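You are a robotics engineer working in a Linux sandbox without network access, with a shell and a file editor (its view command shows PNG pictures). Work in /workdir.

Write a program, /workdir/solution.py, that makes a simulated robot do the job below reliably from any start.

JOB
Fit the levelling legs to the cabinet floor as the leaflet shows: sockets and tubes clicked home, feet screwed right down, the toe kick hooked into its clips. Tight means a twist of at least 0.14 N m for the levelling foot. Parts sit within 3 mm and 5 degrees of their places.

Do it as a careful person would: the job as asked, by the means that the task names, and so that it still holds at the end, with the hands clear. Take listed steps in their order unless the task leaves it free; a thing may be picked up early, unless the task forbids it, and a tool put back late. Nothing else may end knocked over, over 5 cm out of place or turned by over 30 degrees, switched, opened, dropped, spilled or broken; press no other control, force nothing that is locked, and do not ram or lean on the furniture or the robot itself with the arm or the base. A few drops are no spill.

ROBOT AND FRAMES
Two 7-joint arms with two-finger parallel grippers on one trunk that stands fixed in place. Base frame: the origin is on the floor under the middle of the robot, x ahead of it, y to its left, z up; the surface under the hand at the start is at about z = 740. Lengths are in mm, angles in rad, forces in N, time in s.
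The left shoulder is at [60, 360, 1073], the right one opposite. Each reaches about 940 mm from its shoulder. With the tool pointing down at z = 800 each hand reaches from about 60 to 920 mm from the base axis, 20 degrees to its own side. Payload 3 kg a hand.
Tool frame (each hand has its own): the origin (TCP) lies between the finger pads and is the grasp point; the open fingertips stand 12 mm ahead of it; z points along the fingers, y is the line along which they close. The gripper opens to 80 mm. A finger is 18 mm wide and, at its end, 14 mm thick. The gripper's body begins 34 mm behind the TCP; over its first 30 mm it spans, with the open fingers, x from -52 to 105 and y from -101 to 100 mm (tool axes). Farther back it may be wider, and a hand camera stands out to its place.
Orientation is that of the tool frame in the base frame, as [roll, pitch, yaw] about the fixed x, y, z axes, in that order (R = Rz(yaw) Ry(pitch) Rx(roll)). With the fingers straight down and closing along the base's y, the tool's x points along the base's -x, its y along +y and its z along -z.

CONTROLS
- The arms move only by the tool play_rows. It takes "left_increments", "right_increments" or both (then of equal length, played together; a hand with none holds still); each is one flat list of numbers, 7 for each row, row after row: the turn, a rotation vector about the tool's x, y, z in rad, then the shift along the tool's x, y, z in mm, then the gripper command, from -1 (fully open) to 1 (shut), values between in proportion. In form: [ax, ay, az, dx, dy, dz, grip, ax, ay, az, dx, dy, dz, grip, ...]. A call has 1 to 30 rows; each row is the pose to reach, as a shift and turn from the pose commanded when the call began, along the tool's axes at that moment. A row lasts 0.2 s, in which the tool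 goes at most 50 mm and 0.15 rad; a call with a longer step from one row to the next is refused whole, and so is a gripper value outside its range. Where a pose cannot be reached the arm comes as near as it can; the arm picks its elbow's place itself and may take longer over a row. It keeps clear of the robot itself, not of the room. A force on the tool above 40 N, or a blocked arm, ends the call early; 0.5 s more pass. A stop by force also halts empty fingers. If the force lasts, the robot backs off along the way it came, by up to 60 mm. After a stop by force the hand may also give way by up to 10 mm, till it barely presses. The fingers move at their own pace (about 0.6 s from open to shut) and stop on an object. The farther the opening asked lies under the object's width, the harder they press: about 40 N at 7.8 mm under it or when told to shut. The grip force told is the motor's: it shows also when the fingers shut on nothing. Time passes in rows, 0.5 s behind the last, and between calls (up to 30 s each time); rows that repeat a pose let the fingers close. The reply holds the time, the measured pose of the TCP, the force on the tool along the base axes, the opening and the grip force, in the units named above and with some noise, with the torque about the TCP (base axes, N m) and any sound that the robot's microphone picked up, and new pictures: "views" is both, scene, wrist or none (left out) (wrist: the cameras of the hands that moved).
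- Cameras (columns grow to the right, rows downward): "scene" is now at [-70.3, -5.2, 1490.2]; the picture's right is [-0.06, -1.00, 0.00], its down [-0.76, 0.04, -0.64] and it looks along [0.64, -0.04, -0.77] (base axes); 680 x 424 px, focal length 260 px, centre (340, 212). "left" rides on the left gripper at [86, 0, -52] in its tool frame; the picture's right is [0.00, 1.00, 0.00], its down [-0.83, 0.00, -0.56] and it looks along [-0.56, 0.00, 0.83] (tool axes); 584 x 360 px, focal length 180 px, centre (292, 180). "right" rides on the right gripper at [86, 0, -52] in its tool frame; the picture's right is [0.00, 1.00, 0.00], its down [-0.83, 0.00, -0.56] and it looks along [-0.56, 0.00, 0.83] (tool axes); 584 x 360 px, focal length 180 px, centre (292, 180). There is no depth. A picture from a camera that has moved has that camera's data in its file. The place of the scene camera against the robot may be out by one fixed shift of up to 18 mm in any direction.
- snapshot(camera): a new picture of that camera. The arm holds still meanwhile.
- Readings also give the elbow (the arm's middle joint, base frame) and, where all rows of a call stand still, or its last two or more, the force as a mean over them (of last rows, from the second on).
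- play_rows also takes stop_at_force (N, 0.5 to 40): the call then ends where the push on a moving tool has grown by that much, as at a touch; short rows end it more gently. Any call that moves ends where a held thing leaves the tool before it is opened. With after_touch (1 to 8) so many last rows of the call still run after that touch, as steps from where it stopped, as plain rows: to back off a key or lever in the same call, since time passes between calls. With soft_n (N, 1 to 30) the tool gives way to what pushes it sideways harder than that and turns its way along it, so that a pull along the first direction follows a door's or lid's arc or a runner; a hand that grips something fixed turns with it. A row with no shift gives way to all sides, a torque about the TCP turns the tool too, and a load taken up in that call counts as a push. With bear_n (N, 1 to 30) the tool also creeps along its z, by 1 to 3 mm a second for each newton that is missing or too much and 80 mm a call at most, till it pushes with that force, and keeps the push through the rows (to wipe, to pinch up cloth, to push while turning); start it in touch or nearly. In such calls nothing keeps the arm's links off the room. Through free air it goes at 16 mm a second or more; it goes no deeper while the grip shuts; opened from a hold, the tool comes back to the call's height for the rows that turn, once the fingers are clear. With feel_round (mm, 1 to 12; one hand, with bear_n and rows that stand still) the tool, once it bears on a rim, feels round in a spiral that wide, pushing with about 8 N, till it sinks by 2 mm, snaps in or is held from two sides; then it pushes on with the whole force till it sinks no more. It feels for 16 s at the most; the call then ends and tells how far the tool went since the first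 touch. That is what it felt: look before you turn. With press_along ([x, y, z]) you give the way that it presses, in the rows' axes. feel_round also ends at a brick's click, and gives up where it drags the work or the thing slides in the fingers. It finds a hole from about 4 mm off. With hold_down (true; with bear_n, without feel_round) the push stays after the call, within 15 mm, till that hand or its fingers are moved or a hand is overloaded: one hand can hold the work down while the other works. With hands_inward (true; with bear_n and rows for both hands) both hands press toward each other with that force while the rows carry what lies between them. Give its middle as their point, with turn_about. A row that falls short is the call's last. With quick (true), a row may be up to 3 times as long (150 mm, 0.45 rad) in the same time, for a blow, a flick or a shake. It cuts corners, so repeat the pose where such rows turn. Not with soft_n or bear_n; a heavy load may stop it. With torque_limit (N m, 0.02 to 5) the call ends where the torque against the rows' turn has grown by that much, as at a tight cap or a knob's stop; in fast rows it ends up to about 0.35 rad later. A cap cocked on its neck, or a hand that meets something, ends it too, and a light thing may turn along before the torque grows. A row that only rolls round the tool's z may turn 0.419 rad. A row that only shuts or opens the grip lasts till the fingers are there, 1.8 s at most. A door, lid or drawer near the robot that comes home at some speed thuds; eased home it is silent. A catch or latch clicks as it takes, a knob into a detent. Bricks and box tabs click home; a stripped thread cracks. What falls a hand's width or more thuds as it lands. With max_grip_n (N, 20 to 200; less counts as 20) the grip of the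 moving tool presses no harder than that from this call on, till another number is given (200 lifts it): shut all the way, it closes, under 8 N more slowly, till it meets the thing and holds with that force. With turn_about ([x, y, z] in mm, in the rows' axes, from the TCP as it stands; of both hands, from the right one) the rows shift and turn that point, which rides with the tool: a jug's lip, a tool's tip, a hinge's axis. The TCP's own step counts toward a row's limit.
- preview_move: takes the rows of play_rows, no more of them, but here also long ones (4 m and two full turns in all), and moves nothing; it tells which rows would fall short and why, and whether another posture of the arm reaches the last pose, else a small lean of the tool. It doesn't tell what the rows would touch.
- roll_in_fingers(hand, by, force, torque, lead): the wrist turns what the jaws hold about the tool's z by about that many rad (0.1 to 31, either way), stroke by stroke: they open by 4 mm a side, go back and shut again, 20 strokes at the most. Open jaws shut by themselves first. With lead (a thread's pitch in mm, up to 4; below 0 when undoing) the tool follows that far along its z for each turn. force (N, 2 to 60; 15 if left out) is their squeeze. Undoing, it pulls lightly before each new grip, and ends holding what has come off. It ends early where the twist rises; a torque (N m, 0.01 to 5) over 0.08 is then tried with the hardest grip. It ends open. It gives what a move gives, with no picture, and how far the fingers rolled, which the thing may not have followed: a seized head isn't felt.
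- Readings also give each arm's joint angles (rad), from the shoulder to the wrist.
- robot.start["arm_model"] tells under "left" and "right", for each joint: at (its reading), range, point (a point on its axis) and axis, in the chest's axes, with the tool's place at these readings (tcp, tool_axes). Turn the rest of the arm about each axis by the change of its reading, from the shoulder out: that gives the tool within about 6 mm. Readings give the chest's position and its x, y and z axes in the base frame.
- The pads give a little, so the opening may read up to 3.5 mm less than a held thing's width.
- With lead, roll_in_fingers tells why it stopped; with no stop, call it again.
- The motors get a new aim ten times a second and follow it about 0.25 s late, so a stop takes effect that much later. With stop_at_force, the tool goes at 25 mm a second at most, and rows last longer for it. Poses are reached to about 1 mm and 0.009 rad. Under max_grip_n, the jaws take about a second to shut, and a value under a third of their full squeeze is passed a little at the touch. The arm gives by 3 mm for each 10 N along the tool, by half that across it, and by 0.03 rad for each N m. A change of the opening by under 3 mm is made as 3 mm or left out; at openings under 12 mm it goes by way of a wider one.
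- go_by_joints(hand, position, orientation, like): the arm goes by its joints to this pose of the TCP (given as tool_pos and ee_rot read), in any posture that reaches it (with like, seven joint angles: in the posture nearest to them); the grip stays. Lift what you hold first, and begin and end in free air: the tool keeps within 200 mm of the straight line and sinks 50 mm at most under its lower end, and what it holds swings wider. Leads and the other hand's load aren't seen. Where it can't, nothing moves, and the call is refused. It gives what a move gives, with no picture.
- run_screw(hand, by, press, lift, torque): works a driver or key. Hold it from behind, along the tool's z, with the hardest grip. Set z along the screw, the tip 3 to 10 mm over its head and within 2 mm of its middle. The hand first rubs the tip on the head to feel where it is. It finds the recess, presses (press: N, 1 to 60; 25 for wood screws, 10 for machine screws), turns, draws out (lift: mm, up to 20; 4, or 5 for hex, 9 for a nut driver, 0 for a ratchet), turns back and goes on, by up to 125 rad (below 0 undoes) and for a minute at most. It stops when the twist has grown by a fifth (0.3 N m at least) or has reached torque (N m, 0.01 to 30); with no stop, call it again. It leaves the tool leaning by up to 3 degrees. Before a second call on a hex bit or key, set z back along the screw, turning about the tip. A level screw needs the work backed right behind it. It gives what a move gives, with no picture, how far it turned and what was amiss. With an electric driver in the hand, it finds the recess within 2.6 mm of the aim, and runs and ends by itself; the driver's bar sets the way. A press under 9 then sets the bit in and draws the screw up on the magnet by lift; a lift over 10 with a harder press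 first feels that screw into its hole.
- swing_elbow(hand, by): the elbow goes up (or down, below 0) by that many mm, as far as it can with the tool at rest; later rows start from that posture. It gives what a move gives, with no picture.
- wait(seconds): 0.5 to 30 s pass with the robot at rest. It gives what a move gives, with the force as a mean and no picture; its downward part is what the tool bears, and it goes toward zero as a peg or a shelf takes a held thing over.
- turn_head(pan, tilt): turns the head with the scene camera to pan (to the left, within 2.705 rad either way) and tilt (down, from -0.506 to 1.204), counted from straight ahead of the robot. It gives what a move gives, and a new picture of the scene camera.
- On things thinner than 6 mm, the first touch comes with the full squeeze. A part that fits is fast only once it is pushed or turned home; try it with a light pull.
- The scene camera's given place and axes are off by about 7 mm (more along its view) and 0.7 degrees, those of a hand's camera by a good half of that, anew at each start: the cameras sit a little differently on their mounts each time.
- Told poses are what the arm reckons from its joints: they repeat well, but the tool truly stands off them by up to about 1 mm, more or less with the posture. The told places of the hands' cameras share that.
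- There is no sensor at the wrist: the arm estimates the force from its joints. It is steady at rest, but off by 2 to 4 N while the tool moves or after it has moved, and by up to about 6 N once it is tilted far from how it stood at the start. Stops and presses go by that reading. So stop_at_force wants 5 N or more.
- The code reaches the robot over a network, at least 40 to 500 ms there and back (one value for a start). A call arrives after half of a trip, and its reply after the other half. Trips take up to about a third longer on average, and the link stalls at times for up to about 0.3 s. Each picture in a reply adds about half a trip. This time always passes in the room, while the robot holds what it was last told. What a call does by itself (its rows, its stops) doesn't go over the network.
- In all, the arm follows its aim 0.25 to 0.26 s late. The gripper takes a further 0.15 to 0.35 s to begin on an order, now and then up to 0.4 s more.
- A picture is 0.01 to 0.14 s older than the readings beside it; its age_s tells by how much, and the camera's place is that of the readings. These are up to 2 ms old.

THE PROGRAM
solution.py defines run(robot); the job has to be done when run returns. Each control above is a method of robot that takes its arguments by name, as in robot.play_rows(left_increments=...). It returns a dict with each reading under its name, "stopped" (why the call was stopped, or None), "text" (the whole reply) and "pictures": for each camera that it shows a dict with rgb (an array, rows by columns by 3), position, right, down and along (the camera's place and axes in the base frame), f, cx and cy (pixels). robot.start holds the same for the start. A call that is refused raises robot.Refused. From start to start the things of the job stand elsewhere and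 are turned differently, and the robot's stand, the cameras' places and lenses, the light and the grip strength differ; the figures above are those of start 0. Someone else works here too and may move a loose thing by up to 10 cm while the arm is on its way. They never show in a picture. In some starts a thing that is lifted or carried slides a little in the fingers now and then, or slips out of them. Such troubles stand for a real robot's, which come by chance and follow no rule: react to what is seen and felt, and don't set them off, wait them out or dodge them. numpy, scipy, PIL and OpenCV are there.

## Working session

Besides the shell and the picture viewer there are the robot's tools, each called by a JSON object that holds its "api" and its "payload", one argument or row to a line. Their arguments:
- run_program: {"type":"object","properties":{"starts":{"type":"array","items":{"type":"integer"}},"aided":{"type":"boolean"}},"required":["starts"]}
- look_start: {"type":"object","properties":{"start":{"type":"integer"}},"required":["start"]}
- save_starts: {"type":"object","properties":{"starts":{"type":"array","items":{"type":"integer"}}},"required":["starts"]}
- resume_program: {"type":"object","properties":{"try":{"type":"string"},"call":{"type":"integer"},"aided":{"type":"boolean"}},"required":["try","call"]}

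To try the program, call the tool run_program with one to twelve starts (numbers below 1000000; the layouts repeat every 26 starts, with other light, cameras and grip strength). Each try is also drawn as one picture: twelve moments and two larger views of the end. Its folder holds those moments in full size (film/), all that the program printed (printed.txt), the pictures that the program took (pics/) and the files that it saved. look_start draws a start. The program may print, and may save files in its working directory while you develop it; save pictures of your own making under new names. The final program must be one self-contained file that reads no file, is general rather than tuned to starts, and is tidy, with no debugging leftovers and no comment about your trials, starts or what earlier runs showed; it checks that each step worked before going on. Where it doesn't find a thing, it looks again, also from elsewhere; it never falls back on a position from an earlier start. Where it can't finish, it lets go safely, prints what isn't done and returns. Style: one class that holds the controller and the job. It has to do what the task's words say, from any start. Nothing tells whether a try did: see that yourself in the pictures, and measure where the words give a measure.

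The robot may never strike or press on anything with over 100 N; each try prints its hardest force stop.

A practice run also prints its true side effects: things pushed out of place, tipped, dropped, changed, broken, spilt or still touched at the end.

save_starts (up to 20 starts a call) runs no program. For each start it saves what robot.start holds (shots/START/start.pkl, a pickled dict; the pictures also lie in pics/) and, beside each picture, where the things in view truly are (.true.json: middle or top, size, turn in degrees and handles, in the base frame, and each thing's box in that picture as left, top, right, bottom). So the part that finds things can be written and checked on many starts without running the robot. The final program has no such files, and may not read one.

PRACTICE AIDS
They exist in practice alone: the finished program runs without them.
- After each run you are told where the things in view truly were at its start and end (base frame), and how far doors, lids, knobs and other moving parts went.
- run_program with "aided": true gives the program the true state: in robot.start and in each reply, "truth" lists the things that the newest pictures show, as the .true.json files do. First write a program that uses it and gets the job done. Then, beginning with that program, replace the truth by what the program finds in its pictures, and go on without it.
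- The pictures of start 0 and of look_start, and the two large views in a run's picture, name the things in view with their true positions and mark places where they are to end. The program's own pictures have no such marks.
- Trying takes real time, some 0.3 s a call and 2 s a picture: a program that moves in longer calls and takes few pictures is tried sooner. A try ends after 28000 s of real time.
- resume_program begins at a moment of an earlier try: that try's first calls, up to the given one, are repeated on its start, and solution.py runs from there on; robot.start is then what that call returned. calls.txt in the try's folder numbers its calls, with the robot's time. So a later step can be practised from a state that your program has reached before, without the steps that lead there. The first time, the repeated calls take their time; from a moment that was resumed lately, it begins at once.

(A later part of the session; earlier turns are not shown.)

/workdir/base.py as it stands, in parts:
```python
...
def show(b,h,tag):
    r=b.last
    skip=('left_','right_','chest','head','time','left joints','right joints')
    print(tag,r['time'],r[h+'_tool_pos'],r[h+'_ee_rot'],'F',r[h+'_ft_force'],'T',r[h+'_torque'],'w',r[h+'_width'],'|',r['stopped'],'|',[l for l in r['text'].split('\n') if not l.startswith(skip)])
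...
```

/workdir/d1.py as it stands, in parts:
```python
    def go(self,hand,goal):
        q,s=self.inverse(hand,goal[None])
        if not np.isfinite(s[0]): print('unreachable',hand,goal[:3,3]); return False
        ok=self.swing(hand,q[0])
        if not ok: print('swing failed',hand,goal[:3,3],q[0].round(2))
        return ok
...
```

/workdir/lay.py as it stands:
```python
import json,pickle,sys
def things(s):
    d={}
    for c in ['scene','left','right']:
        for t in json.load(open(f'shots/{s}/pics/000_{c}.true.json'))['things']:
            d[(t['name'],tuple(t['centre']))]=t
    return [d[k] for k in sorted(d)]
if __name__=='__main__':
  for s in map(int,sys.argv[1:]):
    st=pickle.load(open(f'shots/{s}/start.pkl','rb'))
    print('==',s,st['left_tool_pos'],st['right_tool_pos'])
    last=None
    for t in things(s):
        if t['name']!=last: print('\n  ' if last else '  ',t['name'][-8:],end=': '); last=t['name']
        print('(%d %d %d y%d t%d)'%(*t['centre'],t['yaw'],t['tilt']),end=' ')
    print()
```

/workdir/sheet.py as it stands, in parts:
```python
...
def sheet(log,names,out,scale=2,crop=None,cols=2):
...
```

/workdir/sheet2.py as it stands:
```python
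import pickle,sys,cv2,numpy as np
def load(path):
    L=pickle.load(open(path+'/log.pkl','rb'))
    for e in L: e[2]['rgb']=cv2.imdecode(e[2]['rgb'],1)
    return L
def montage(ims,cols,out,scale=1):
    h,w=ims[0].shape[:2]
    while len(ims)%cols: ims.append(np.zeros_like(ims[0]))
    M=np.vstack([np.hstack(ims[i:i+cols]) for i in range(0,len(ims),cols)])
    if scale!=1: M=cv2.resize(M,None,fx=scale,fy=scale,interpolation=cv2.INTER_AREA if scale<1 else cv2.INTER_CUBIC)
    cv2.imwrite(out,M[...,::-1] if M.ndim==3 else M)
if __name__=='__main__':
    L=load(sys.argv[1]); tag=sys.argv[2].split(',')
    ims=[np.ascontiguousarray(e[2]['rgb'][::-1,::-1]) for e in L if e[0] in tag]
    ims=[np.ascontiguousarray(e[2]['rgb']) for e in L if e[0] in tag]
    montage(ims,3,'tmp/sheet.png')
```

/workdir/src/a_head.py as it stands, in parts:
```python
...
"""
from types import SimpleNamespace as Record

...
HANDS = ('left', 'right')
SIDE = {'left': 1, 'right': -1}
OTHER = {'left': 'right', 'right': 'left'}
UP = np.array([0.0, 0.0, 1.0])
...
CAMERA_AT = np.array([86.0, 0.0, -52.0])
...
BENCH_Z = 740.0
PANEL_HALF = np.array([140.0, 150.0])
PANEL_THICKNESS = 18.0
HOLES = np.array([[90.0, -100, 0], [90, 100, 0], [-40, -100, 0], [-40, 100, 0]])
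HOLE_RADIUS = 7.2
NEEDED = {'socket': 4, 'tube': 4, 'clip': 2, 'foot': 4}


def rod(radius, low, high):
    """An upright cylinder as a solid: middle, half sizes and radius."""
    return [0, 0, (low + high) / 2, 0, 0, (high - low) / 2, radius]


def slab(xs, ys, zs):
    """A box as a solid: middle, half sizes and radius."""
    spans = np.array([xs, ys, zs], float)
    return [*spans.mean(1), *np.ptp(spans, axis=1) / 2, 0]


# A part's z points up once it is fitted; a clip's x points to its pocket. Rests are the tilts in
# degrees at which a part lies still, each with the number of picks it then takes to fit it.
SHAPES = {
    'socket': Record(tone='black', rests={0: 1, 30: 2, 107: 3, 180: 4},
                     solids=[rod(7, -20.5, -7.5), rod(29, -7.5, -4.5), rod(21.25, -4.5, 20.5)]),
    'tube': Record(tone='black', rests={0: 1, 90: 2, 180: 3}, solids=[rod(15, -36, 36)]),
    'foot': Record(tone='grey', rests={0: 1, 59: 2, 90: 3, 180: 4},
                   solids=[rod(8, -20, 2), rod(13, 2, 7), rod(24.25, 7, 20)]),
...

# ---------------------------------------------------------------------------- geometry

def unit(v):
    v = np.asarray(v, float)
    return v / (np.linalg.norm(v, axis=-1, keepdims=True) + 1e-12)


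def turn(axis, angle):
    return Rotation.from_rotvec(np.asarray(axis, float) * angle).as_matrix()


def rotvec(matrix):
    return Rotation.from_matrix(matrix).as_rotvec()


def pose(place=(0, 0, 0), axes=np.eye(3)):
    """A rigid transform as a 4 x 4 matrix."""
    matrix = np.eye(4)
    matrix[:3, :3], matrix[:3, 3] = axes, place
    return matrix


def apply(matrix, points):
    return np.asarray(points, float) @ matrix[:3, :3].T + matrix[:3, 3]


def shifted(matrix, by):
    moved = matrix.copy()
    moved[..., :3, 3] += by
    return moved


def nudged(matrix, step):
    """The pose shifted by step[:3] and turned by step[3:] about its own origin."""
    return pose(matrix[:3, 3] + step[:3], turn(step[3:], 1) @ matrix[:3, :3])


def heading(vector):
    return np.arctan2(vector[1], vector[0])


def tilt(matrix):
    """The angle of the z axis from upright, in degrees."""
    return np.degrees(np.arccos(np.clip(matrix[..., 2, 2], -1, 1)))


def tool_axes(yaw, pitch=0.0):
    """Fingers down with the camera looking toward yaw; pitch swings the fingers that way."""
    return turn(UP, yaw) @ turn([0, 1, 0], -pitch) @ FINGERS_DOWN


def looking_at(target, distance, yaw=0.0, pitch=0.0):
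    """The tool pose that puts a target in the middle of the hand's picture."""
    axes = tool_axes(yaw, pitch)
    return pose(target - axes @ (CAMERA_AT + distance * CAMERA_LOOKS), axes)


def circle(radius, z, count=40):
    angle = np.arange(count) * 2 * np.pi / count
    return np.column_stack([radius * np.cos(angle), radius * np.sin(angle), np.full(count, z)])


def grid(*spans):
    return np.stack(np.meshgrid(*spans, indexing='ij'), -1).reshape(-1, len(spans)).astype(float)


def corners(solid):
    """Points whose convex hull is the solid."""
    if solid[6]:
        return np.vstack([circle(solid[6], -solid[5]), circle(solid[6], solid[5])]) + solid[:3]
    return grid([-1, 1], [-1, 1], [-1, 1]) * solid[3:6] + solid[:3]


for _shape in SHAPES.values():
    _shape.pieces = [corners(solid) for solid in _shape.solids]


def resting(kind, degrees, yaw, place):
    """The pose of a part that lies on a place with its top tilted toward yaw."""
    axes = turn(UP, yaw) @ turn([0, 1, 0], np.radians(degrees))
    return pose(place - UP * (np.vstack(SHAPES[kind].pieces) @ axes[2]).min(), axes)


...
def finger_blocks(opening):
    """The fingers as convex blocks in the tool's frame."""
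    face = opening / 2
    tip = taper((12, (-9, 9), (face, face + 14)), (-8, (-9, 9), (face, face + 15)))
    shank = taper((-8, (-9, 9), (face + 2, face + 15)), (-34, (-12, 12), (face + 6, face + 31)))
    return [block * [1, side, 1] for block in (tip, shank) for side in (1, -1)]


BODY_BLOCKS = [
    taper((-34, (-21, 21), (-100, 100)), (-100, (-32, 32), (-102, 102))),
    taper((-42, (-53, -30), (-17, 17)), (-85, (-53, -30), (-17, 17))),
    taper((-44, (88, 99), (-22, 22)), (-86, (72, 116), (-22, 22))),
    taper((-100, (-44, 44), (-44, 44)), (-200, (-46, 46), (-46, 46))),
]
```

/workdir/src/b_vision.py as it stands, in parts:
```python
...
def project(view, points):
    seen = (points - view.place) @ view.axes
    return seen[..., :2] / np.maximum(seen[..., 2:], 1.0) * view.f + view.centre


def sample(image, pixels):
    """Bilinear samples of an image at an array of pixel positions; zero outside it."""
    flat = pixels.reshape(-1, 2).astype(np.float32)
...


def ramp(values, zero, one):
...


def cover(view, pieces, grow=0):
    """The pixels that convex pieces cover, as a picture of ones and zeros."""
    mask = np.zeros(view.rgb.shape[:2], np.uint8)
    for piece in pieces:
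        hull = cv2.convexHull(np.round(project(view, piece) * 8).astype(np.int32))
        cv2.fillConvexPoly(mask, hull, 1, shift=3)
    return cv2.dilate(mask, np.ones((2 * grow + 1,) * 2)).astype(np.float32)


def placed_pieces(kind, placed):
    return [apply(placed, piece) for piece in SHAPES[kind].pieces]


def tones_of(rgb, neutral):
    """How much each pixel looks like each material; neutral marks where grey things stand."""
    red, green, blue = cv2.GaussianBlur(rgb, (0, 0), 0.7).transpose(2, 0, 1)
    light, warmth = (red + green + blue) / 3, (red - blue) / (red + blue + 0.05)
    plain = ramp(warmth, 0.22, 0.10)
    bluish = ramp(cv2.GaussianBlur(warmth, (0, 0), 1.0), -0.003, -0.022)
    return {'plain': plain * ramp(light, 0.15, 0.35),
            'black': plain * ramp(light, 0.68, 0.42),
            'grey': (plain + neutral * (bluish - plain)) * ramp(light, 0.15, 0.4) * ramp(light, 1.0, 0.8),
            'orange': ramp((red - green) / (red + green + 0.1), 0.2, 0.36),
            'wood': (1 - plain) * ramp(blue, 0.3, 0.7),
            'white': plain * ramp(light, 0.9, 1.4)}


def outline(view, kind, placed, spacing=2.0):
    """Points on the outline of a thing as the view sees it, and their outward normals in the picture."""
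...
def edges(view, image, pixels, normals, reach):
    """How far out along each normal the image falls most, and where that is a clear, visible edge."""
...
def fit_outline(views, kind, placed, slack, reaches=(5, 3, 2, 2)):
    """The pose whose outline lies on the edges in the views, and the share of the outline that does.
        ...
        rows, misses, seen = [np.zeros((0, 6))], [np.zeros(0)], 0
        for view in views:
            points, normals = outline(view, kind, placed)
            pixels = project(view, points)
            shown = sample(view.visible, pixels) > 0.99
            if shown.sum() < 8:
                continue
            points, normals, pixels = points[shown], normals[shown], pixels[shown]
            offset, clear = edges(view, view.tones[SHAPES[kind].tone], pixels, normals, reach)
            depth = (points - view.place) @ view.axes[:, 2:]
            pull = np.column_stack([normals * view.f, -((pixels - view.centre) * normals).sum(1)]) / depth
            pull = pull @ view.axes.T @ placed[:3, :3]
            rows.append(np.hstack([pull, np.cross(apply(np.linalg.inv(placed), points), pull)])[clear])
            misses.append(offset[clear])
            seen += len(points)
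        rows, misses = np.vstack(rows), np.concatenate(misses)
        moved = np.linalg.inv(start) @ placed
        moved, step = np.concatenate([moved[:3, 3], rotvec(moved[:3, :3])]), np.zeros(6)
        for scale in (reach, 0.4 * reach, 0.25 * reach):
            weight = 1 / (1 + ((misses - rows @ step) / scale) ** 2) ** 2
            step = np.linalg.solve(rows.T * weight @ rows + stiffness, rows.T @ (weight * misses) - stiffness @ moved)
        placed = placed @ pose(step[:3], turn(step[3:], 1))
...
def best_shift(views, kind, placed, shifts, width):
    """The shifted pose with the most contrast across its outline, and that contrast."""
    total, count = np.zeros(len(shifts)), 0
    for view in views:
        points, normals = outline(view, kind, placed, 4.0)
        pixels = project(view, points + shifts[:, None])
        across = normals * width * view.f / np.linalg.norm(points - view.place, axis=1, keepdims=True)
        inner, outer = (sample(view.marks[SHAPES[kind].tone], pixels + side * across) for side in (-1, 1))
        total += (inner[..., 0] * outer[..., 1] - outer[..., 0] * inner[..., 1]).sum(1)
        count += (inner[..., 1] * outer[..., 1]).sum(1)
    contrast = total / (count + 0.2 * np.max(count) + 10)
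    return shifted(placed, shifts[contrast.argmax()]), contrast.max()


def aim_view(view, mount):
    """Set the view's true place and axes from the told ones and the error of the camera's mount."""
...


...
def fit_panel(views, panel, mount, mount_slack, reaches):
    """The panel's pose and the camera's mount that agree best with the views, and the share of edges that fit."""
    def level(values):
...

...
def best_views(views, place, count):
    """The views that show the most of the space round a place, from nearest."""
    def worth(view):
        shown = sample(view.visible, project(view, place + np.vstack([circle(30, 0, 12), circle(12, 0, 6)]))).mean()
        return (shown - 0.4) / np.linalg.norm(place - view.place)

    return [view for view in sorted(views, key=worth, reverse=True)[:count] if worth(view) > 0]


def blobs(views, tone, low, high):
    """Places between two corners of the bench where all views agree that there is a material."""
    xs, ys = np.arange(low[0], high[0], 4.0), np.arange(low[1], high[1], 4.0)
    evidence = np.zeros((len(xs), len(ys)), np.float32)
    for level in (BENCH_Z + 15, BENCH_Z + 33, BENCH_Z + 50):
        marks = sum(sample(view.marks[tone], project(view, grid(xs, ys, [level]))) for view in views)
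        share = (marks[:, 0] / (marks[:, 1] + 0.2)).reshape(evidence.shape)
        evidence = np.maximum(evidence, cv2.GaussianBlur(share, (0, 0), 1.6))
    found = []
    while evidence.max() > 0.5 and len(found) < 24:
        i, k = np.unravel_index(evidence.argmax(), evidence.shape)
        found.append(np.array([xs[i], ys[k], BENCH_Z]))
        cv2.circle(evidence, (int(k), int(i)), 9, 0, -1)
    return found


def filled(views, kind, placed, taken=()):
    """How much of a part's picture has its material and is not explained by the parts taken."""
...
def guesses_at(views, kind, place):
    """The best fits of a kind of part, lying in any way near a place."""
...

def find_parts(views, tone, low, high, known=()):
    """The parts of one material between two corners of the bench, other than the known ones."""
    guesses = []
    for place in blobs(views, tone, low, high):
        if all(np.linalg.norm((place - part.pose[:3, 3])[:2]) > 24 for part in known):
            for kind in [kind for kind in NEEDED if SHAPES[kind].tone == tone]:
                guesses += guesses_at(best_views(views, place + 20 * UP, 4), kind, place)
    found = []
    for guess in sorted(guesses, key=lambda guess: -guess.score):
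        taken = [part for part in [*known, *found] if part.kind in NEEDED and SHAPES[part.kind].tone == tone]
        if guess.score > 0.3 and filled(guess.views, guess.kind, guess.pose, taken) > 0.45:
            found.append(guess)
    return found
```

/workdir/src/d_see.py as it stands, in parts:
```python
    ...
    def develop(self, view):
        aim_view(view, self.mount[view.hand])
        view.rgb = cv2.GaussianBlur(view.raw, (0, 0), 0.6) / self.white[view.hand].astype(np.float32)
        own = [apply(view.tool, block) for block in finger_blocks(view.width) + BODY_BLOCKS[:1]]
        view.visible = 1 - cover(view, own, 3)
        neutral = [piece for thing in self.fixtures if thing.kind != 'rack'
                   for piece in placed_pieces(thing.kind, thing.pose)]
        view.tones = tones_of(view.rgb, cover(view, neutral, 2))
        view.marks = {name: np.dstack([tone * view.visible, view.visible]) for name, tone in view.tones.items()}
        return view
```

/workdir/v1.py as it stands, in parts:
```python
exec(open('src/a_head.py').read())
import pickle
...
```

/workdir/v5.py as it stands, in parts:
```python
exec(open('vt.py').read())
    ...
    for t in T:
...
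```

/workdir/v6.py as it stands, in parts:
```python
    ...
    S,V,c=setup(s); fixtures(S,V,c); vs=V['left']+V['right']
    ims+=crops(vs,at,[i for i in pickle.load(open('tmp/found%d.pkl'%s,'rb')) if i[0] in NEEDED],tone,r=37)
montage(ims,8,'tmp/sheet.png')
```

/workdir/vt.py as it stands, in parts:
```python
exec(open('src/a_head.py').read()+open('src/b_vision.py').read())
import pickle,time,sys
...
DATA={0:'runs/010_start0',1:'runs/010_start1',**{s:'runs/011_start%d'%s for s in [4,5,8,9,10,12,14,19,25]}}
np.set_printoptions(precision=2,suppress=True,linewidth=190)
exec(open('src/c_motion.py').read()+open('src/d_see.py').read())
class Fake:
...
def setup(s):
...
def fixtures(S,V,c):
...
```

View /workdir/tmp/sheet.png

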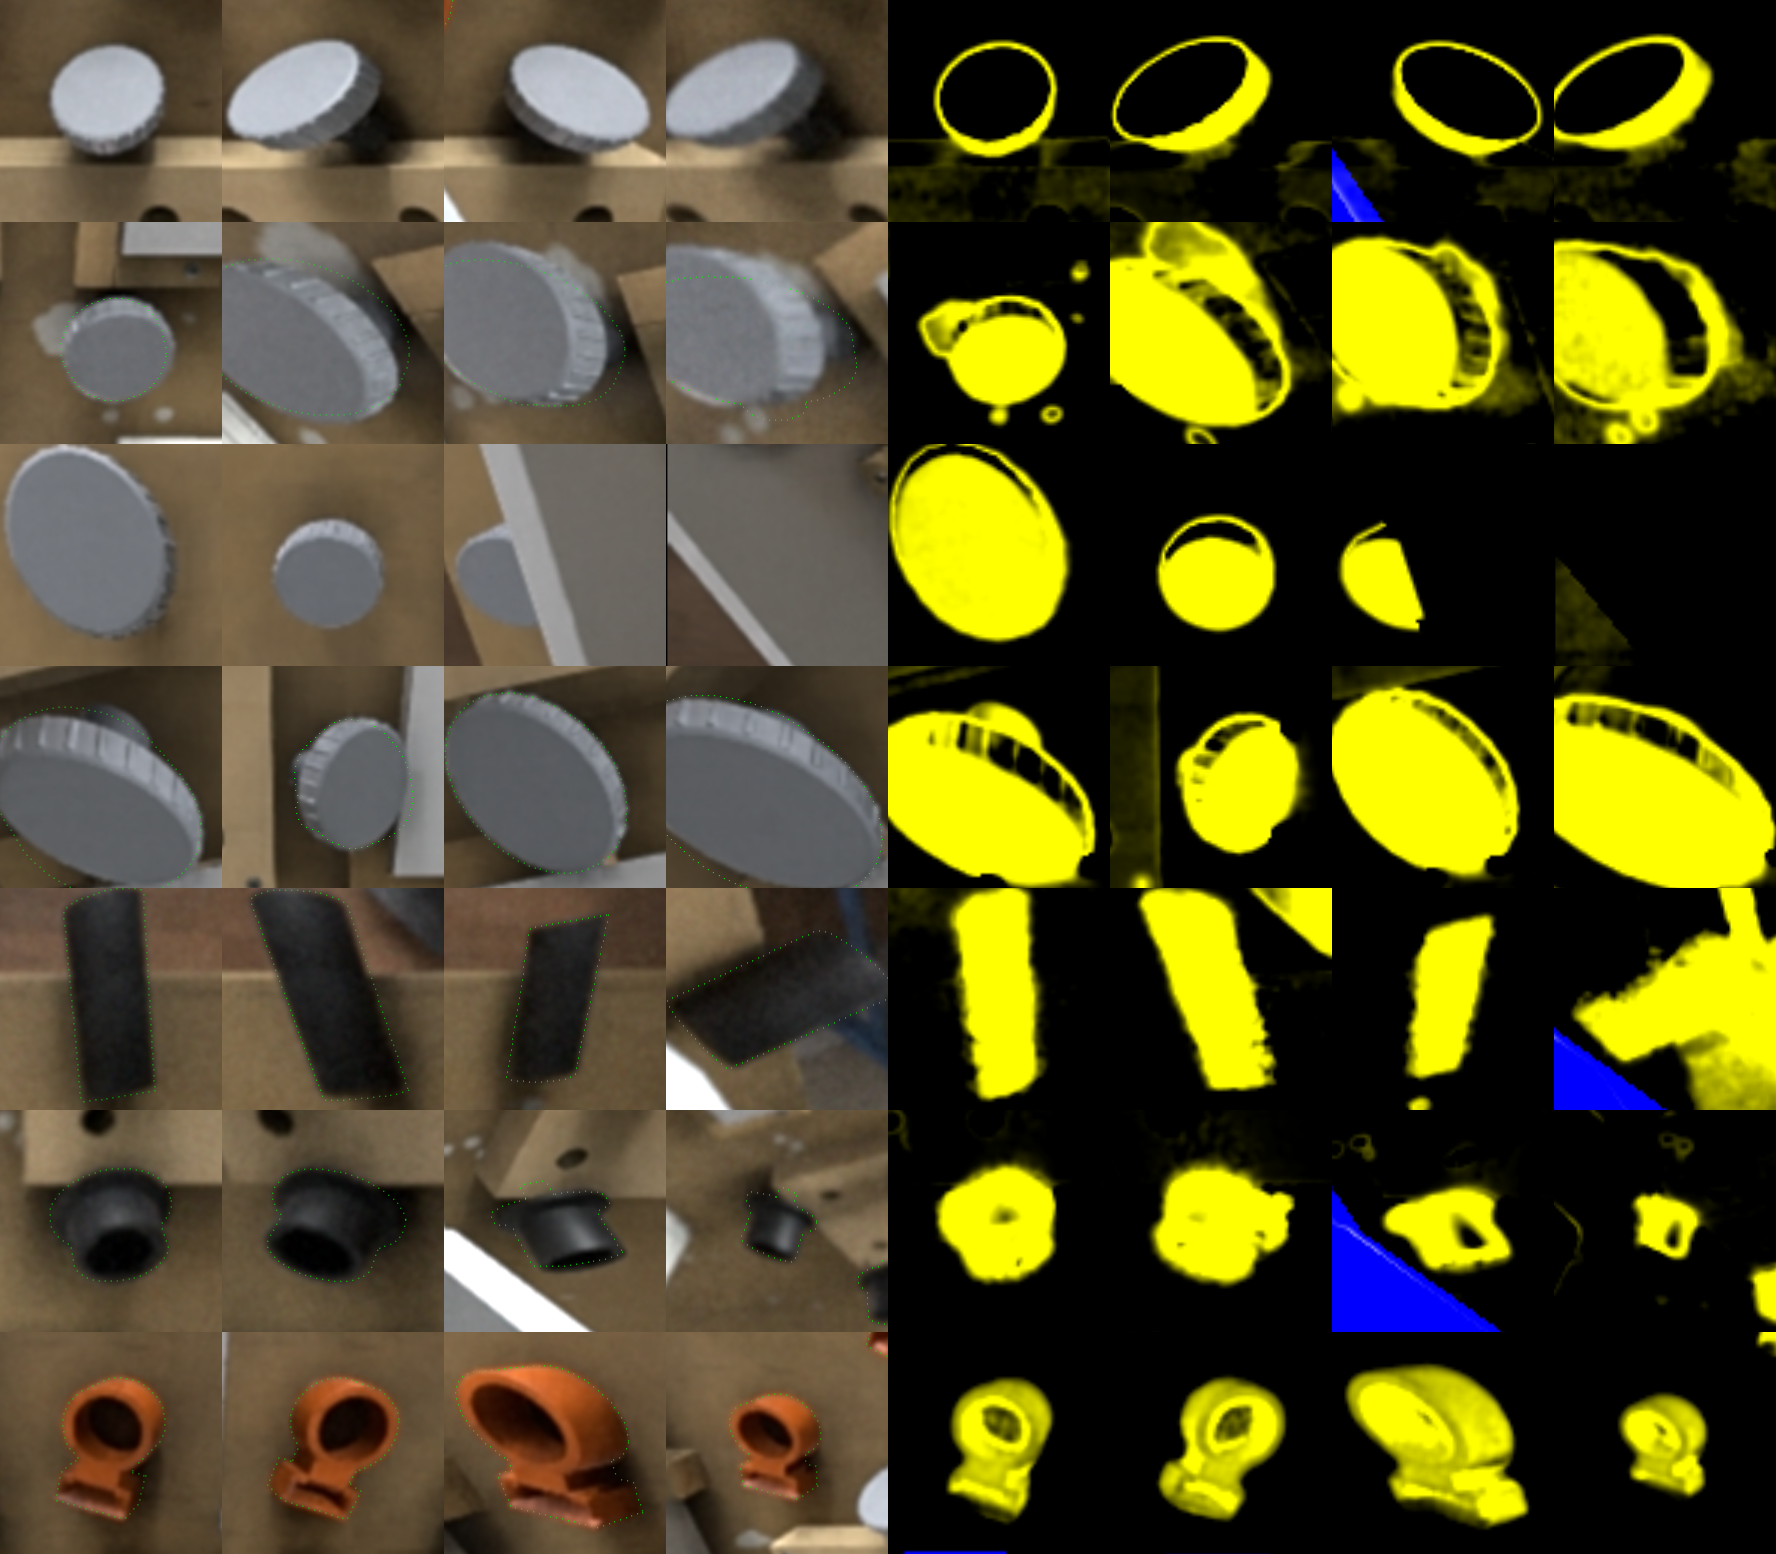

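```bash
cd /workdir; python3 - <<'E'
s=open('src/b_vision.py').read()
s=s.replace("""    bluish = ramp(cv2.GaussianBlur(warmth, (0, 0), 1.0), -0.003, -0.022)
""","""    bluish = np.where(neutral, ramp(cv2.GaussianBlur(warmth, (0, 0), 1.0), -0.003, -0.022), ramp(warmth, 0.13, 0.02))
""")
s=s.replace("""(plain + neutral * (bluish - plain)) * ramp(light, 0.15, 0.4) * ramp(light, 1.0, 0.8),""","""bluish * ramp(light, 0.25, 0.5),""")
s=s.replace("ramp((red - green) / (red + green + 0.1), 0.2, 0.36)","ramp((red - green) / (red + green + 0.1), 0.17, 0.29)")
s=s.replace("neutral marks where grey things stand","neutral marks the grey panel")
s=s.replace("""            offset, clear = edges(view, view.tones[SHAPES[kind].tone], pixels, normals, reach)
            depth = (points - view.place) @ view.axes[:, 2:]
            pull = np.column_stack([normals * view.f, -((pixels - view.centre) * normals).sum(1)]) / depth
""","""            depth = (points - view.place) @ view.axes[:, 2:]
            zoom = np.clip(200 / np.median(depth), 1, 2.2)
            offset, clear = edges(view, view.tones[SHAPES[kind].tone], pixels, normals, reach * zoom)
            pull = np.column_stack([normals * view.f, -((pixels - view.centre) * normals).sum(1)]) / depth / zoom
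""").replace("misses.append(offset[clear])","misses.append(offset[clear] / zoom)")
s=s.replace("""        return (shown - 0.4) / np.linalg.norm(place - view.place)
""","""        ray = view.place - place
        return (shown - 0.4) * unit(ray)[2] / max(np.linalg.norm(ray), 200)
""").replace("from nearest.","from nearest and most nearly above.")
open('src/b_vision.py','w').write(s)
s=open('src/d_see.py').read()
s=s.replace("""        view.visible = 1 - cover(view, own, 3)
        neutral = [piece for thing in self.fixtures if thing.kind != 'rack'
                   for piece in placed_pieces(thing.kind, thing.pose)]
        view.tones = tones_of(view.rgb, cover(view, neutral, 2))
""","""        screens = [piece for thing in self.fixtures if thing.kind in ('kick', 'leaflet')
                   for piece in placed_pieces(thing.kind, thing.pose)]
        view.visible = 1 - cover(view, own + screens, 3)
        view.tones = tones_of(view.rgb, cover(view, placed_pieces('panel', self.fixtures[0].pose), 2))
""")
open('src/d_see.py','w').write(s)
E
python3 v5.py
```

```text
== 0 4.6s
   s0.9/2/0.82 s0.9/2/0.71 s1.6/3/0.74 s1.8/5/0.60 t1.5/0/0.48 t0.8/4/0.74 t0.6/-0/0.71 t1.0/5/0.64 f1.2/1/0.71 f0.8/1/0.64 f0.6/-0/0.56 f0.6/2/0.64 c0.8/0/0.85 c0.7/0/0.77
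== 1 4.6s
   s0.8/3/0.87 s1.3/1/0.84 s1.8/3/0.74 s0.7/2/0.79 t1.7/-0/0.63 t2.0/2/0.77 t1.5/3/0.74 t1.2/4/0.81 f0.9/2/0.89 f0.9/2/0.70 f0.3/1/0.66 f0.8/2/0.75 c0.4/-0/0.74 c0.5/1/0.85
== 4 4.3s
   s0.5/1/0.72 s0.5/4/0.77 s1.2/4/0.67 s0.7/1/0.84 t1.0/3/0.65 t0.9/1/0.68 t0.5/0/0.72 t1.4/3/0.63 f11.2/43/0.94 f0.4/1/0.84 f0.7/1/0.66 f0.9/1/0.74 c1.1/-1/0.77 c1.5/0/0.82
== 5 4.3s
   s0.2/2/0.91 s1.1/0/0.89 s1.3/0/0.66 s0.8/1/0.86 t0.4/1/0.81 t1.4/0/0.75 t0.6/-0/0.74 t0.9/2/0.88 f10.1/45/0.96 f1.3/4/0.91 f0.4/1/0.31 f0.8/2/0.64 c0.7/-0/0.76 c0.3/-0/0.78
== 8 4.7s
   s0.6/2/0.92 s0.6/-1/0.91 s0.7/2/0.83 s1.1/1/0.69 t0.9/0/0.72 t0.6/0/0.67 t0.3/0/0.77 t1.2/3/0.82 f0.7/5/0.86 f0.4/2/0.70 f0.7/0/0.85 f0.7/1/0.70 c1.0/-1/0.84 c0.5/-1/0.77
== 9 4.8s
   s1.1/1/0.79 s0.4/2/0.83 s0.9/1/0.80 s0.9/1/0.65 t0.3/1/0.63 t0.9/2/0.70 t0.8/1/0.76 t0.9/1/0.61 f0.4/2/0.83 f0.6/3/0.64 f0.4/2/0.65 f0.3/2/0.79 c0.2/-1/0.82 c0.4/0/0.86
== 10 4.9s
   s1.7/-0/0.77 s2.8/2/0.80 s0.8/1/0.73 s2.2/-1/0.57 t1.7/-2/0.63 t0.9/3/0.79 t1.8/3/0.63 t2.0/3/0.73 f0.3/2/0.85 f1.5/4/0.83 f0.3/2/0.63 f1.1/2/0.78 c0.6/0/0.71 c0.6/0/0.79
== 12 4.8s
  MISSING foot [552.0, -674.0, 760.0] 0
   s1.2/2/0.85 s1.1/2/0.83 s1.4/2/0.81 s1.3/2/0.76 t0.9/3/0.72 t0.4/2/0.52 t2.0/3/0.70 t1.5/1/0.81 f0.8/1/0.75 f1.1/1/0.67 f0.4/1/0.78 c1.9/-0/0.75 c0.8/-0/0.81
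  FALSE foot [ 552.08 -674.13  790.08] 178 0.95
== 14 5.0s
  MISSING foot [713.0, -290.0, 757.0] 59
   s1.0/2/0.86 s0.7/2/0.83 s1.0/2/0.77 s1.3/1/0.62 t1.2/1/0.68 t0.6/0/0.62 t1.0/2/0.69 t1.7/2/0.53 f0.4/2/0.88 f4.3/9/0.95 f1.4/2/0.72 c0.4/0/0.80 c0.9/-1/0.73
  FALSE socket [ 711.66 -316.08  769.33] 20 0.38
== 19 5.1s
   s1.3/-1/0.86 s0.6/2/0.88 s1.8/0/0.87 s1.1/1/0.76 t1.9/4/0.72 t1.2/1/0.83 t0.6/1/0.69 t1.5/2/0.59 f0.8/1/0.81 f0.8/2/0.66 f0.9/2/0.74 f1.1/1/0.82 c0.4/0/0.67 c0.3/-0/0.72
== 25 4.4s
   s0.4/2/0.80 s0.7/1/0.72 s0.9/2/0.72 s0.8/2/0.78 t0.3/-0/0.62 t1.4/1/0.65 t0.7/0/0.73 t1.0/1/0.75 f1.3/0/0.66 f1.3/-1/0.82 f1.2/1/0.82 f1.3/-2/0.42 c1.1/1/0.71 c1.3/1/0.85
```

```bash
cd /workdir; cat > v7.py <<'E'
exec(open('vt.py').read())
ims=[]
for s,z in((1,-758),(4,-758),(12,-758),(1,-18)):
    S,V,c=setup(s); v=V['left'][-1]
    xs=np.arange(900,-900,-4.) if z<-100 else np.arange(600,-300,-2.); ys=np.arange(1400,-400,-4.) if z<-100 else np.arange(700,-200,-2.)
    im=np.clip(sample(v.rgb,project(v,grid(xs,ys,[z])+c)).reshape(len(xs),len(ys),3)*170,0,255).astype(np.uint8)
    for y in range(0,1400,200):
        k=int(np.argmin(abs(ys-y))); im[::4,k]=(255,0,0); cv2.putText(im,str(y),(k,12),0,.4,(255,255,0))
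    for x in range(-800,900,200):
        k=int(np.argmin(abs(xs-x))); im[k,::4]=(255,0,0); cv2.putText(im,str(x),(0,k),0,.4,(255,255,0))
    ims.append(im)
montage(ims,4,'tmp/sheet.png')
E
python3 v7.py
```

```text
(no output)
```

View /workdir/tmp/sheet.png

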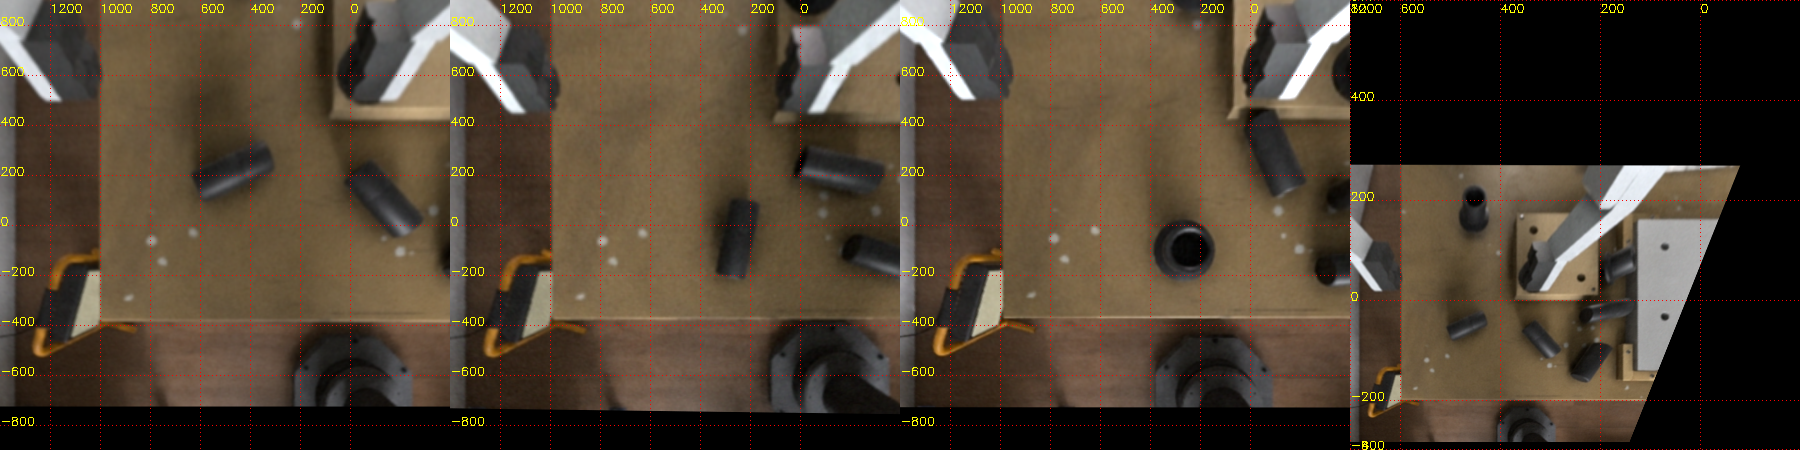

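```bash
cd /workdir; cat > v8.py <<'E'
exec(open('vt.py').read())
ims=[]
for s in DATA:
    S,V,c=setup(s); vs=V['left']+V['right']
    T=[t for t in things(s) if 'tube' in t['name']]
    for k,p in pickle.load(open('tmp/found%d.pkl'%s,'rb')):
        if k!='tube': continue
        t=min(T,key=lambda t:np.linalg.norm(p[:3,3]-t['centre']))
        if t['tilt']>45 and np.cos(heading(p[:3,2])-np.radians(t['yaw']))<0: p=p@pose(axes=turn([1,0,0],np.pi))
        if t['tilt']<45 and p[2,2]<0: p=p@pose(axes=turn([1,0,0],np.pi))
        row=[];txt=''
        for e in(1,-1):
            at=apply(p,[0,0,36*e]); n=p[:3,2]*e
            def w(v): 
                r=v.place-at; return (unit(r)@n-.15)/np.linalg.norm(r)*sample(v.visible,project(v,at+circle(20,0,8))).min()
            v=max(vs,key=w)
            G=apply(p,grid(np.linspace(-20,20,80),np.linspace(-20,20,80),[36*e]))
            im=sample(v.rgb,project(v,G)).reshape(80,80,3)*(w(v)>0)
            im=np.clip(im*500,0,255).astype(np.uint8); cv2.putText(im,'%.2f'%(unit(v.place-at)@n),(0,10),0,.35,(0,255,0)); row.append(im)
        ims.append(np.hstack(row+[np.full((80,8,3),255,np.uint8)]))
montage(ims,8,'tmp/sheet.png')
E
python3 v8.py
```

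```text
(no output)
```

View /workdir/tmp/sheet.png

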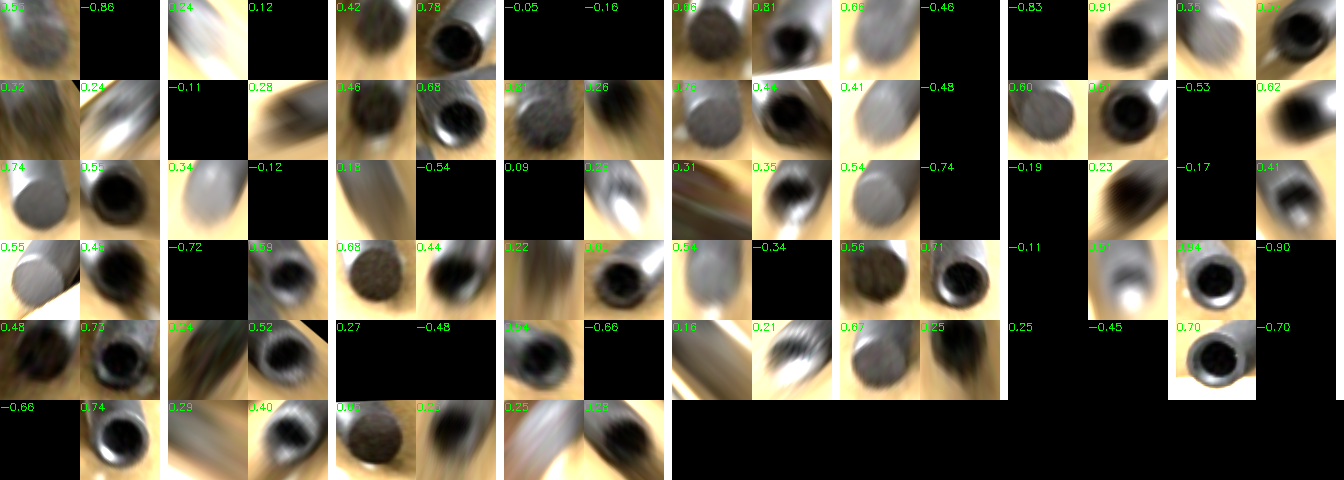

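```bash
cd /workdir; cat > v9.py <<'E'
exec(open('vt.py').read())
R=[]
for s in DATA:
    S,V,c=setup(s); vs=V['left']+V['right']
    T=[t for t in things(s) if 'tube' in t['name']]
    for k,p in pickle.load(open('tmp/found%d.pkl'%s,'rb')):
        if k!='tube': continue
        t=min(T,key=lambda t:np.linalg.norm(p[:3,3]-t['centre']))
        if t['tilt']>45 and np.cos(heading(p[:3,2])-np.radians(t['yaw']))>0: p=p@pose(axes=turn([1,0,0],np.pi))
        if t['tilt']<45 and p[2,2]<0: p=p@pose(axes=turn([1,0,0],np.pi))
        for e in(1,-1):
            at=apply(p,[0,0,36*e]); n=p[:3,2]*e
            for v in vs:
                ring=project(v,apply(p,circle(12,36*e,24)))
                if unit(v.place-at)@n<.25 or sample(v.visible,ring).min()<.99: continue
                size=min(cv2.minAreaRect(ring.astype(np.float32))[1])
                core=np.percentile(sample(v.rgb,project(v,apply(p,np.vstack([circle(r,36*e,12) for r in(2,4,6)])))).mean(1),30)
                rim=np.median(sample(v.rgb,ring).mean(1))
                R.append((e,size,core,rim,s))
R=np.array(R)
for lo,hi in((4,6),(6,8),(8,11),(11,15),(15,99)):
    for e in(1,-1):
        r=R[(R[:,0]==e)&(R[:,1]>=lo)&(R[:,1]<hi)]
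        print(lo,hi,'open' if e>0 else 'shut',len(r),'core',np.percentile(r[:,2],[0,10,50,90,100]),'ratio',np.percentile((r[:,2]+.01)/(r[:,3]+.01),[0,10,50,90,100]))
E
python3 v9.py
```

```text
4 6 open 17 core [0.01 0.03 0.05 0.14 0.28] ratio [0.09 0.17 0.29 0.54 0.91]
4 6 shut 8 core [0.1  0.1  0.31 0.33 0.34] ratio [0.53 0.62 0.88 0.98 1.11]
6 8 open 12 core [0.01 0.01 0.03 0.23 0.26] ratio [0.1  0.11 0.17 0.63 0.8 ]
6 8 shut 13 core [0.06 0.1  0.24 0.32 0.34] ratio [0.51 0.75 0.9  0.95 0.97]
8 11 open 25 core [0.   0.01 0.01 0.02 0.03] ratio [0.07 0.08 0.13 0.18 0.33]
8 11 shut 20 core [0.03 0.06 0.18 0.32 0.39] ratio [0.48 0.56 0.92 1.04 1.27]
11 15 open 18 core [0.   0.   0.01 0.02 0.02] ratio [0.06 0.08 0.1  0.18 0.19]
11 15 shut 16 core [0.08 0.1  0.17 0.24 0.32] ratio [0.49 0.79 0.95 1.01 1.07]
15 99 open 17 core [0.   0.   0.01 0.01 0.02] ratio [0.06 0.07 0.09 0.12 0.18]
15 99 shut 9 core [0.06 0.08 0.11 0.17 0.19] ratio [0.7  0.7  0.89 0.99 1.  ]
```

```bash
cd /workdir; python3 - <<'E'
s=open('src/a_head.py').read()
i=s.index("# A part's z points up"); j=s.index("# ---------------------------------------------------------------------------- geometry")
s=s[:i]+'''# A part's z points up once it is fitted, and a clip's x points to its pocket. Rests are the tilts
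# in degrees at which a part lies still, each with the number of picks it then takes to fit it.
# Holds name the solids that the fingers may close on, and at what heights. Entry, rest and home
# are heights of the part over the panel: as it meets its seat, slid in lightly, and finished.
SHAPES = {
    'socket': Record(tone='black', solids=[rod(7, -20.5, -7.5), rod(29, -7.5, -4.5), rod(21.25, -4.5, 20.5)],
                     rests={0: 1, 30: 2, 107: 3, 180: 4}, holds={2: (11, 14, 17), 0: (-19, -22)},
                     entry=20.5, rest=9.0, home=7.5),
    'tube': Record(tone='black', solids=[rod(15, -36, 36)],
                   rests={0: 1, 90: 2, 180: 3}, holds={0: (24, 12, 0, -12, -24)},
                   entry=64.0, rest=44.0, home=42.0),
    'clip': Record(tone='orange', solids=[rod(19.7, -9, 9), slab((15, 26), (-9.5, 9.5), (-9, 9)),
                                          slab((25.5, 40.3), (-16, 16), (-9, 9))],
                   rests={0: 1, 180: 3}, holds={0: (10,)},
                   entry=87.0, rest=37.0, home=37.0),
    'foot': Record(tone='grey', solids=[rod(8, -20, 2), rod(13, 2, 7), rod(24.25, 7, 20)],
                   rests={0: 1, 59: 2, 90: 3, 180: 4}, holds={2: (14, 18), 0: (-13,)},
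                   entry=98.0, rest=84.0, home=76.0),
    'kick': Record(tone='plain', solids=[slab((-150, 150), (-6, 6), (-46, 46)),
                                         slab((-110, -90), (6, 16), (-16, 9)), slab((90, 110), (6, 16), (-16, 9))]),
    'panel': Record(tone='plain', solids=[slab((-140, 140), (-150, 150), (-18, 0))]),
    'rack': Record(tone='wood', solids=[slab((-75, 75), (-75, 75), (-1, 0))],
                   bulk=[slab((-75, 75), (-75, 75), (-30, 0))]),
    'leaflet': Record(tone='white', solids=[slab((0, 320), (-211, 211), (-1, 0))],
                      bulk=[slab((-4, 330), (-215, 215), (-160, 3))]),
    'jig': Record(solids=[slab(sorted((80 * x, 157 * x)), sorted((90 * y, 167 * y)), (-18, -3))
                          for x in (-1, 1) for y in (-1, 1)]),
    'holder': Record(solids=[slab((x - 11, x + 11), (-26, 26), (-52, -28)) for x in (-50, 50)]),
}


'''+s[j:]
s=s.replace("""for _shape in SHAPES.values():
    _shape.pieces = [corners(solid) for solid in _shape.solids]


""",'''@cache
def pieces(kind):
    return [corners(solid) for solid in SHAPES[kind].solids]


@cache
def bulk(kind):
    """The solids that a hand must keep out of."""
    return np.array(getattr(SHAPES[kind], 'bulk', SHAPES[kind].solids))


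def distance(solids, points):
    """The signed distance of points from the nearest of some solids."""
    gaps = np.full(points.shape[:-1], np.inf)
    for solid in solids:
        x, y, z = np.moveaxis(abs(points - solid[:3]) - solid[3:6], -1, 0)
        flat = np.hypot(np.maximum(x, 0), np.maximum(y, 0)) + np.minimum(np.maximum(x, y), 0) - solid[6]
        gaps = np.minimum(gaps, np.hypot(np.maximum(flat, 0), np.maximum(z, 0)) + np.minimum(np.maximum(flat, z), 0))
    return gaps


def levelled(placed):
    """The same pose of a round part, turned about its axis till its y is level."""
    axis = placed[:3, 2]
    across = unit(np.cross(UP, axis)) if abs(axis[2]) < 0.9999 else unit(np.cross(axis, [1, 0, 0]))
    return pose(placed[:3, 3], np.column_stack([np.cross(across, axis), across, axis]))


''').replace("np.vstack(SHAPES[kind].pieces)","np.vstack(pieces(kind))").replace("from types import","from functools import cache\nfrom types import")
s=s.replace('''def shifted(''','''def carried(matrices, points):
    """The same points under each of several transforms."""
    return points @ matrices[:, :3, :3].transpose(0, 2, 1) + matrices[:, None, :3, 3]


def shifted(''')
i=s.index("def nudged("); j=s.index("def heading(")
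s=s[:i]+'''def apart(first, second):
    """The distance between two poses, and the angle between their z axes in degrees."""
    return np.linalg.norm(first[:3, 3] - second[:3, 3]), tilt(np.linalg.inv(first) @ second)


'''+s[j:]
s=s.replace("""PANEL_THICKNESS = 18.0
""","""PANEL_THICKNESS = 18.0
CLEAR_Z = 880.0
BACK_OFF = 45.0
""")
s+='''

def skin(block, spacing):
    """Points over the surface of a block of eight corners."""
    cube = block.reshape(2, 2, 2, 3)
    lengths = [np.linalg.norm(np.diff(cube, axis=k), axis=-1).max() for k in range(3)]
    shares = grid(*[np.linspace(0, 1, int(np.ceil(length / spacing)) + 1) for length in lengths])
    shares = shares[((shares == 0) | (shares == 1)).any(1)]
    return np.einsum('ni,nj,nk,ijkl->nl', *[np.column_stack([1 - s, s]) for s in shares.T], cube)


@cache
def hand_points(opening):
    """Points over the hand in the tool's frame."""
    spacings = [7] * 4 + [15, 17, 17, 30]
    return np.vstack([skin(block, step) for block, step in zip(finger_blocks(opening) + BODY_BLOCKS, spacings)])


@cache
def grips(kind):
    """The ways to hold a part: the tool in the part's frame, and the rests it can be set down in."""
    shape, found = SHAPES[kind], []
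    spins = np.radians([0, 15, -15, 30, -30, 180, 165, 195, 150, 210]) if kind == 'clip' else [0]
    slants = [0] if kind == 'clip' else np.arange(-165, 181, 15)
    holds = [(index, height) for index, heights in shape.holds.items() for height in heights]
    for (index, height), slant, spin, back in product(holds, slants, spins, (0, 4, 7)):
        solid, axes = bulk(kind)[index], tool_axes(spin, np.radians(slant))
        tool, width = pose(height * UP - back * axes[:, 2], axes), 2 * solid[6]
        line = apply(np.linalg.inv(tool), np.outer(solid[2] + np.arange(0.5 - solid[5], solid[5]), UP))
        contact = ((abs(line[:, 0]) < 8) & (abs(line[:, 2] - 2) < 9)).sum()
        points = apply(tool, hand_points(width + 6))
        if contact < 9 or (back and slant % 180 == 0) or distance(bulk(kind), points).min() < 1.2:
            continue
        rests = []
        for rest, side in product(shape.rests, (1, -1)):
            lying = resting(kind, side * rest, 0, np.zeros(3))
            lean = 180 - tilt(lying @ tool)
            if lean < 66 and apply(lying, points)[:, 2].min() > 4 and (side > 0 or rest % 180):
                rests.append((10 * shape.rests[rest] + (lean / 40) ** 2, lying))
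        found.append(Record(tool=tool, width=width, rests=sorted(rests, key=lambda entry: entry[0]),
                            fits=slant == 0 and height > 0, cost=max(0, 16 - contact) / 4 + 4 * (width < 20)))
    return found
'''
s=s.replace("from functools import cache\n","from functools import cache\nfrom itertools import product\n")
open('src/a_head.py','w').write(s)

s=open('src/b_vision.py').read()
s=s.replace("def cover(view, pieces, grow=0):","def cover(view, blocks, grow=0):").replace("convex pieces cover","convex blocks cover").replace("""    for piece in pieces:
        hull = cv2.convexHull(np.round(project(view, piece) * 8)""","""    for block in blocks:
        hull = cv2.convexHull(np.round(project(view, block) * 8)""")
s=s.replace('''    return [apply(placed, piece) for piece in SHAPES[kind].pieces]
''','''    return [apply(placed, piece) for piece in pieces(kind)]


def screened(view, things):
    """The view with whatever some things cover taken as unseen."""
    covered = cover(view, [piece for thing in things for piece in placed_pieces(thing.kind, thing.pose)], 3)
    return Record(**{**vars(view), 'visible': view.visible * (1 - covered)})
''')
s=s.replace('''        inner, outer = (sample(view.marks[SHAPES[kind].tone], pixels + side * across) for side in (-1, 1))
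        total += (inner[..., 0] * outer[..., 1] - outer[..., 0] * inner[..., 1]).sum(1)
        count += (inner[..., 1] * outer[..., 1]).sum(1)
''','''        inner, outer = (sample(view.tones[SHAPES[kind].tone], pixels + side * across) for side in (-1, 1))
        shown = sample(view.visible, pixels - across) * sample(view.visible, pixels + across)
        total += ((inner - outer) * shown).sum(1)
        count += shown.sum(1)
''')
s=s.replace('''        marks = sum(sample(view.marks[tone], project(view, grid(xs, ys, [level]))) for view in views)
''','''        marks = sum(sample(np.dstack([view.tones[tone] * view.visible, view.visible]),
                           project(view, grid(xs, ys, [level]))) for view in views)
''')
i=s.index("def find_parts(")
s=s[:i]+'''def open_end(views, tube):
    """Above zero where the views show the tube's bore at its top, below where at its bottom."""
    vote = 0.0
    for view, end in product(views, (1, -1)):
        rim = project(view, apply(tube, circle(12, 36 * end, 24)))
        facing = unit(view.place - apply(tube, 36 * end * UP)) @ tube[:3, 2] * end
        if facing > 0.25 and sample(view.visible, rim).min() > 0.99:
            core = project(view, apply(tube, np.vstack([circle(radius, 36 * end, 12) for radius in (2, 4, 6)])))
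            depth = (np.median(sample(view.rgb, rim)) + 0.01) / (np.percentile(sample(view.rgb, core), 30) + 0.01)
            size = min(cv2.minAreaRect(rim.astype(np.float32))[1])
            vote += end * ramp(size, 7, 12) * np.clip(2 * np.log(depth / 2.6), -1, 1.5)
    return vote
'''
open('src/b_vision.py','w').write(s)
E
cat > src/c_motion.py <<'E'


class LegFitter:
    """The controller and the job."""

    def __init__(self, robot):
        self.robot = robot
        self.state = robot.start
        self.arms = robot.start['arm_model']
        self.chest = pose(robot.start['chest position'], np.array(robot.start['chest axes']).T)
        self.offset = {hand: np.zeros(3) for hand in HANDS}
        self.mount = {hand: np.zeros(6) for hand in HANDS}
        self.white = {hand: np.full(3, 128.0) for hand in HANDS}
        self.opening = {hand: 80.0 for hand in HANDS}
        self.aim = {hand: self.measured(hand) for hand in HANDS}
        self.held = {hand: None for hand in HANDS}
        self.parked = set()
        self.panel = self.kick = self.leaflet = None
        self.fixtures, self.loose, self.fitted = [], [], []
        self.failed_grasps = []
        self.surveys = 0

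    # ------------------------------------------------------------------------ kinematics

    def measured(self, hand):
        axes = Rotation.from_euler('xyz', self.state[hand + '_ee_rot']).as_matrix()
        return pose(self.state[hand + '_tool_pos'] + self.offset[hand], axes)

    def joints(self, hand):
        return np.array(self.state[hand + '_joint angles'], float)

    def forward(self, hand, angles):
        """Tool poses, joint places and joint axes for rows of joint angles."""
        arm = self.arms[hand]
        axes = np.tile(self.chest[:3, :3], (len(angles), 1, 1))
        origin = np.tile(self.chest[:3, 3] + self.offset[hand], (len(angles), 1))
        places, lines = [], []
        for i in range(7):
            point, line = np.array(arm['point'][i]), unit(arm['axis'][i])
            cross = np.cross(np.eye(3), line)
            change = (angles[:, i] - arm['at'][i])[:, None, None]
            places.append(axes @ point + origin)
            lines.append(axes @ line)
            axes = axes @ (np.eye(3) + np.sin(change) * cross + (1 - np.cos(change)) * (cross @ cross))
            origin = places[-1] - axes @ point
        tools = np.tile(np.eye(4), (len(angles), 1, 1))
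        tools[:, :3, :3] = axes @ np.array(arm['tool_axes']).T
        tools[:, :3, 3] = axes @ np.array(arm['tcp']) + origin
        return tools, np.stack(places, 1), np.stack(lines, 1)

    @staticmethod
    def errors(tools, goals):
        spin = rotvec(goals[:, :3, :3] @ tools[:, :3, :3].transpose(0, 2, 1))
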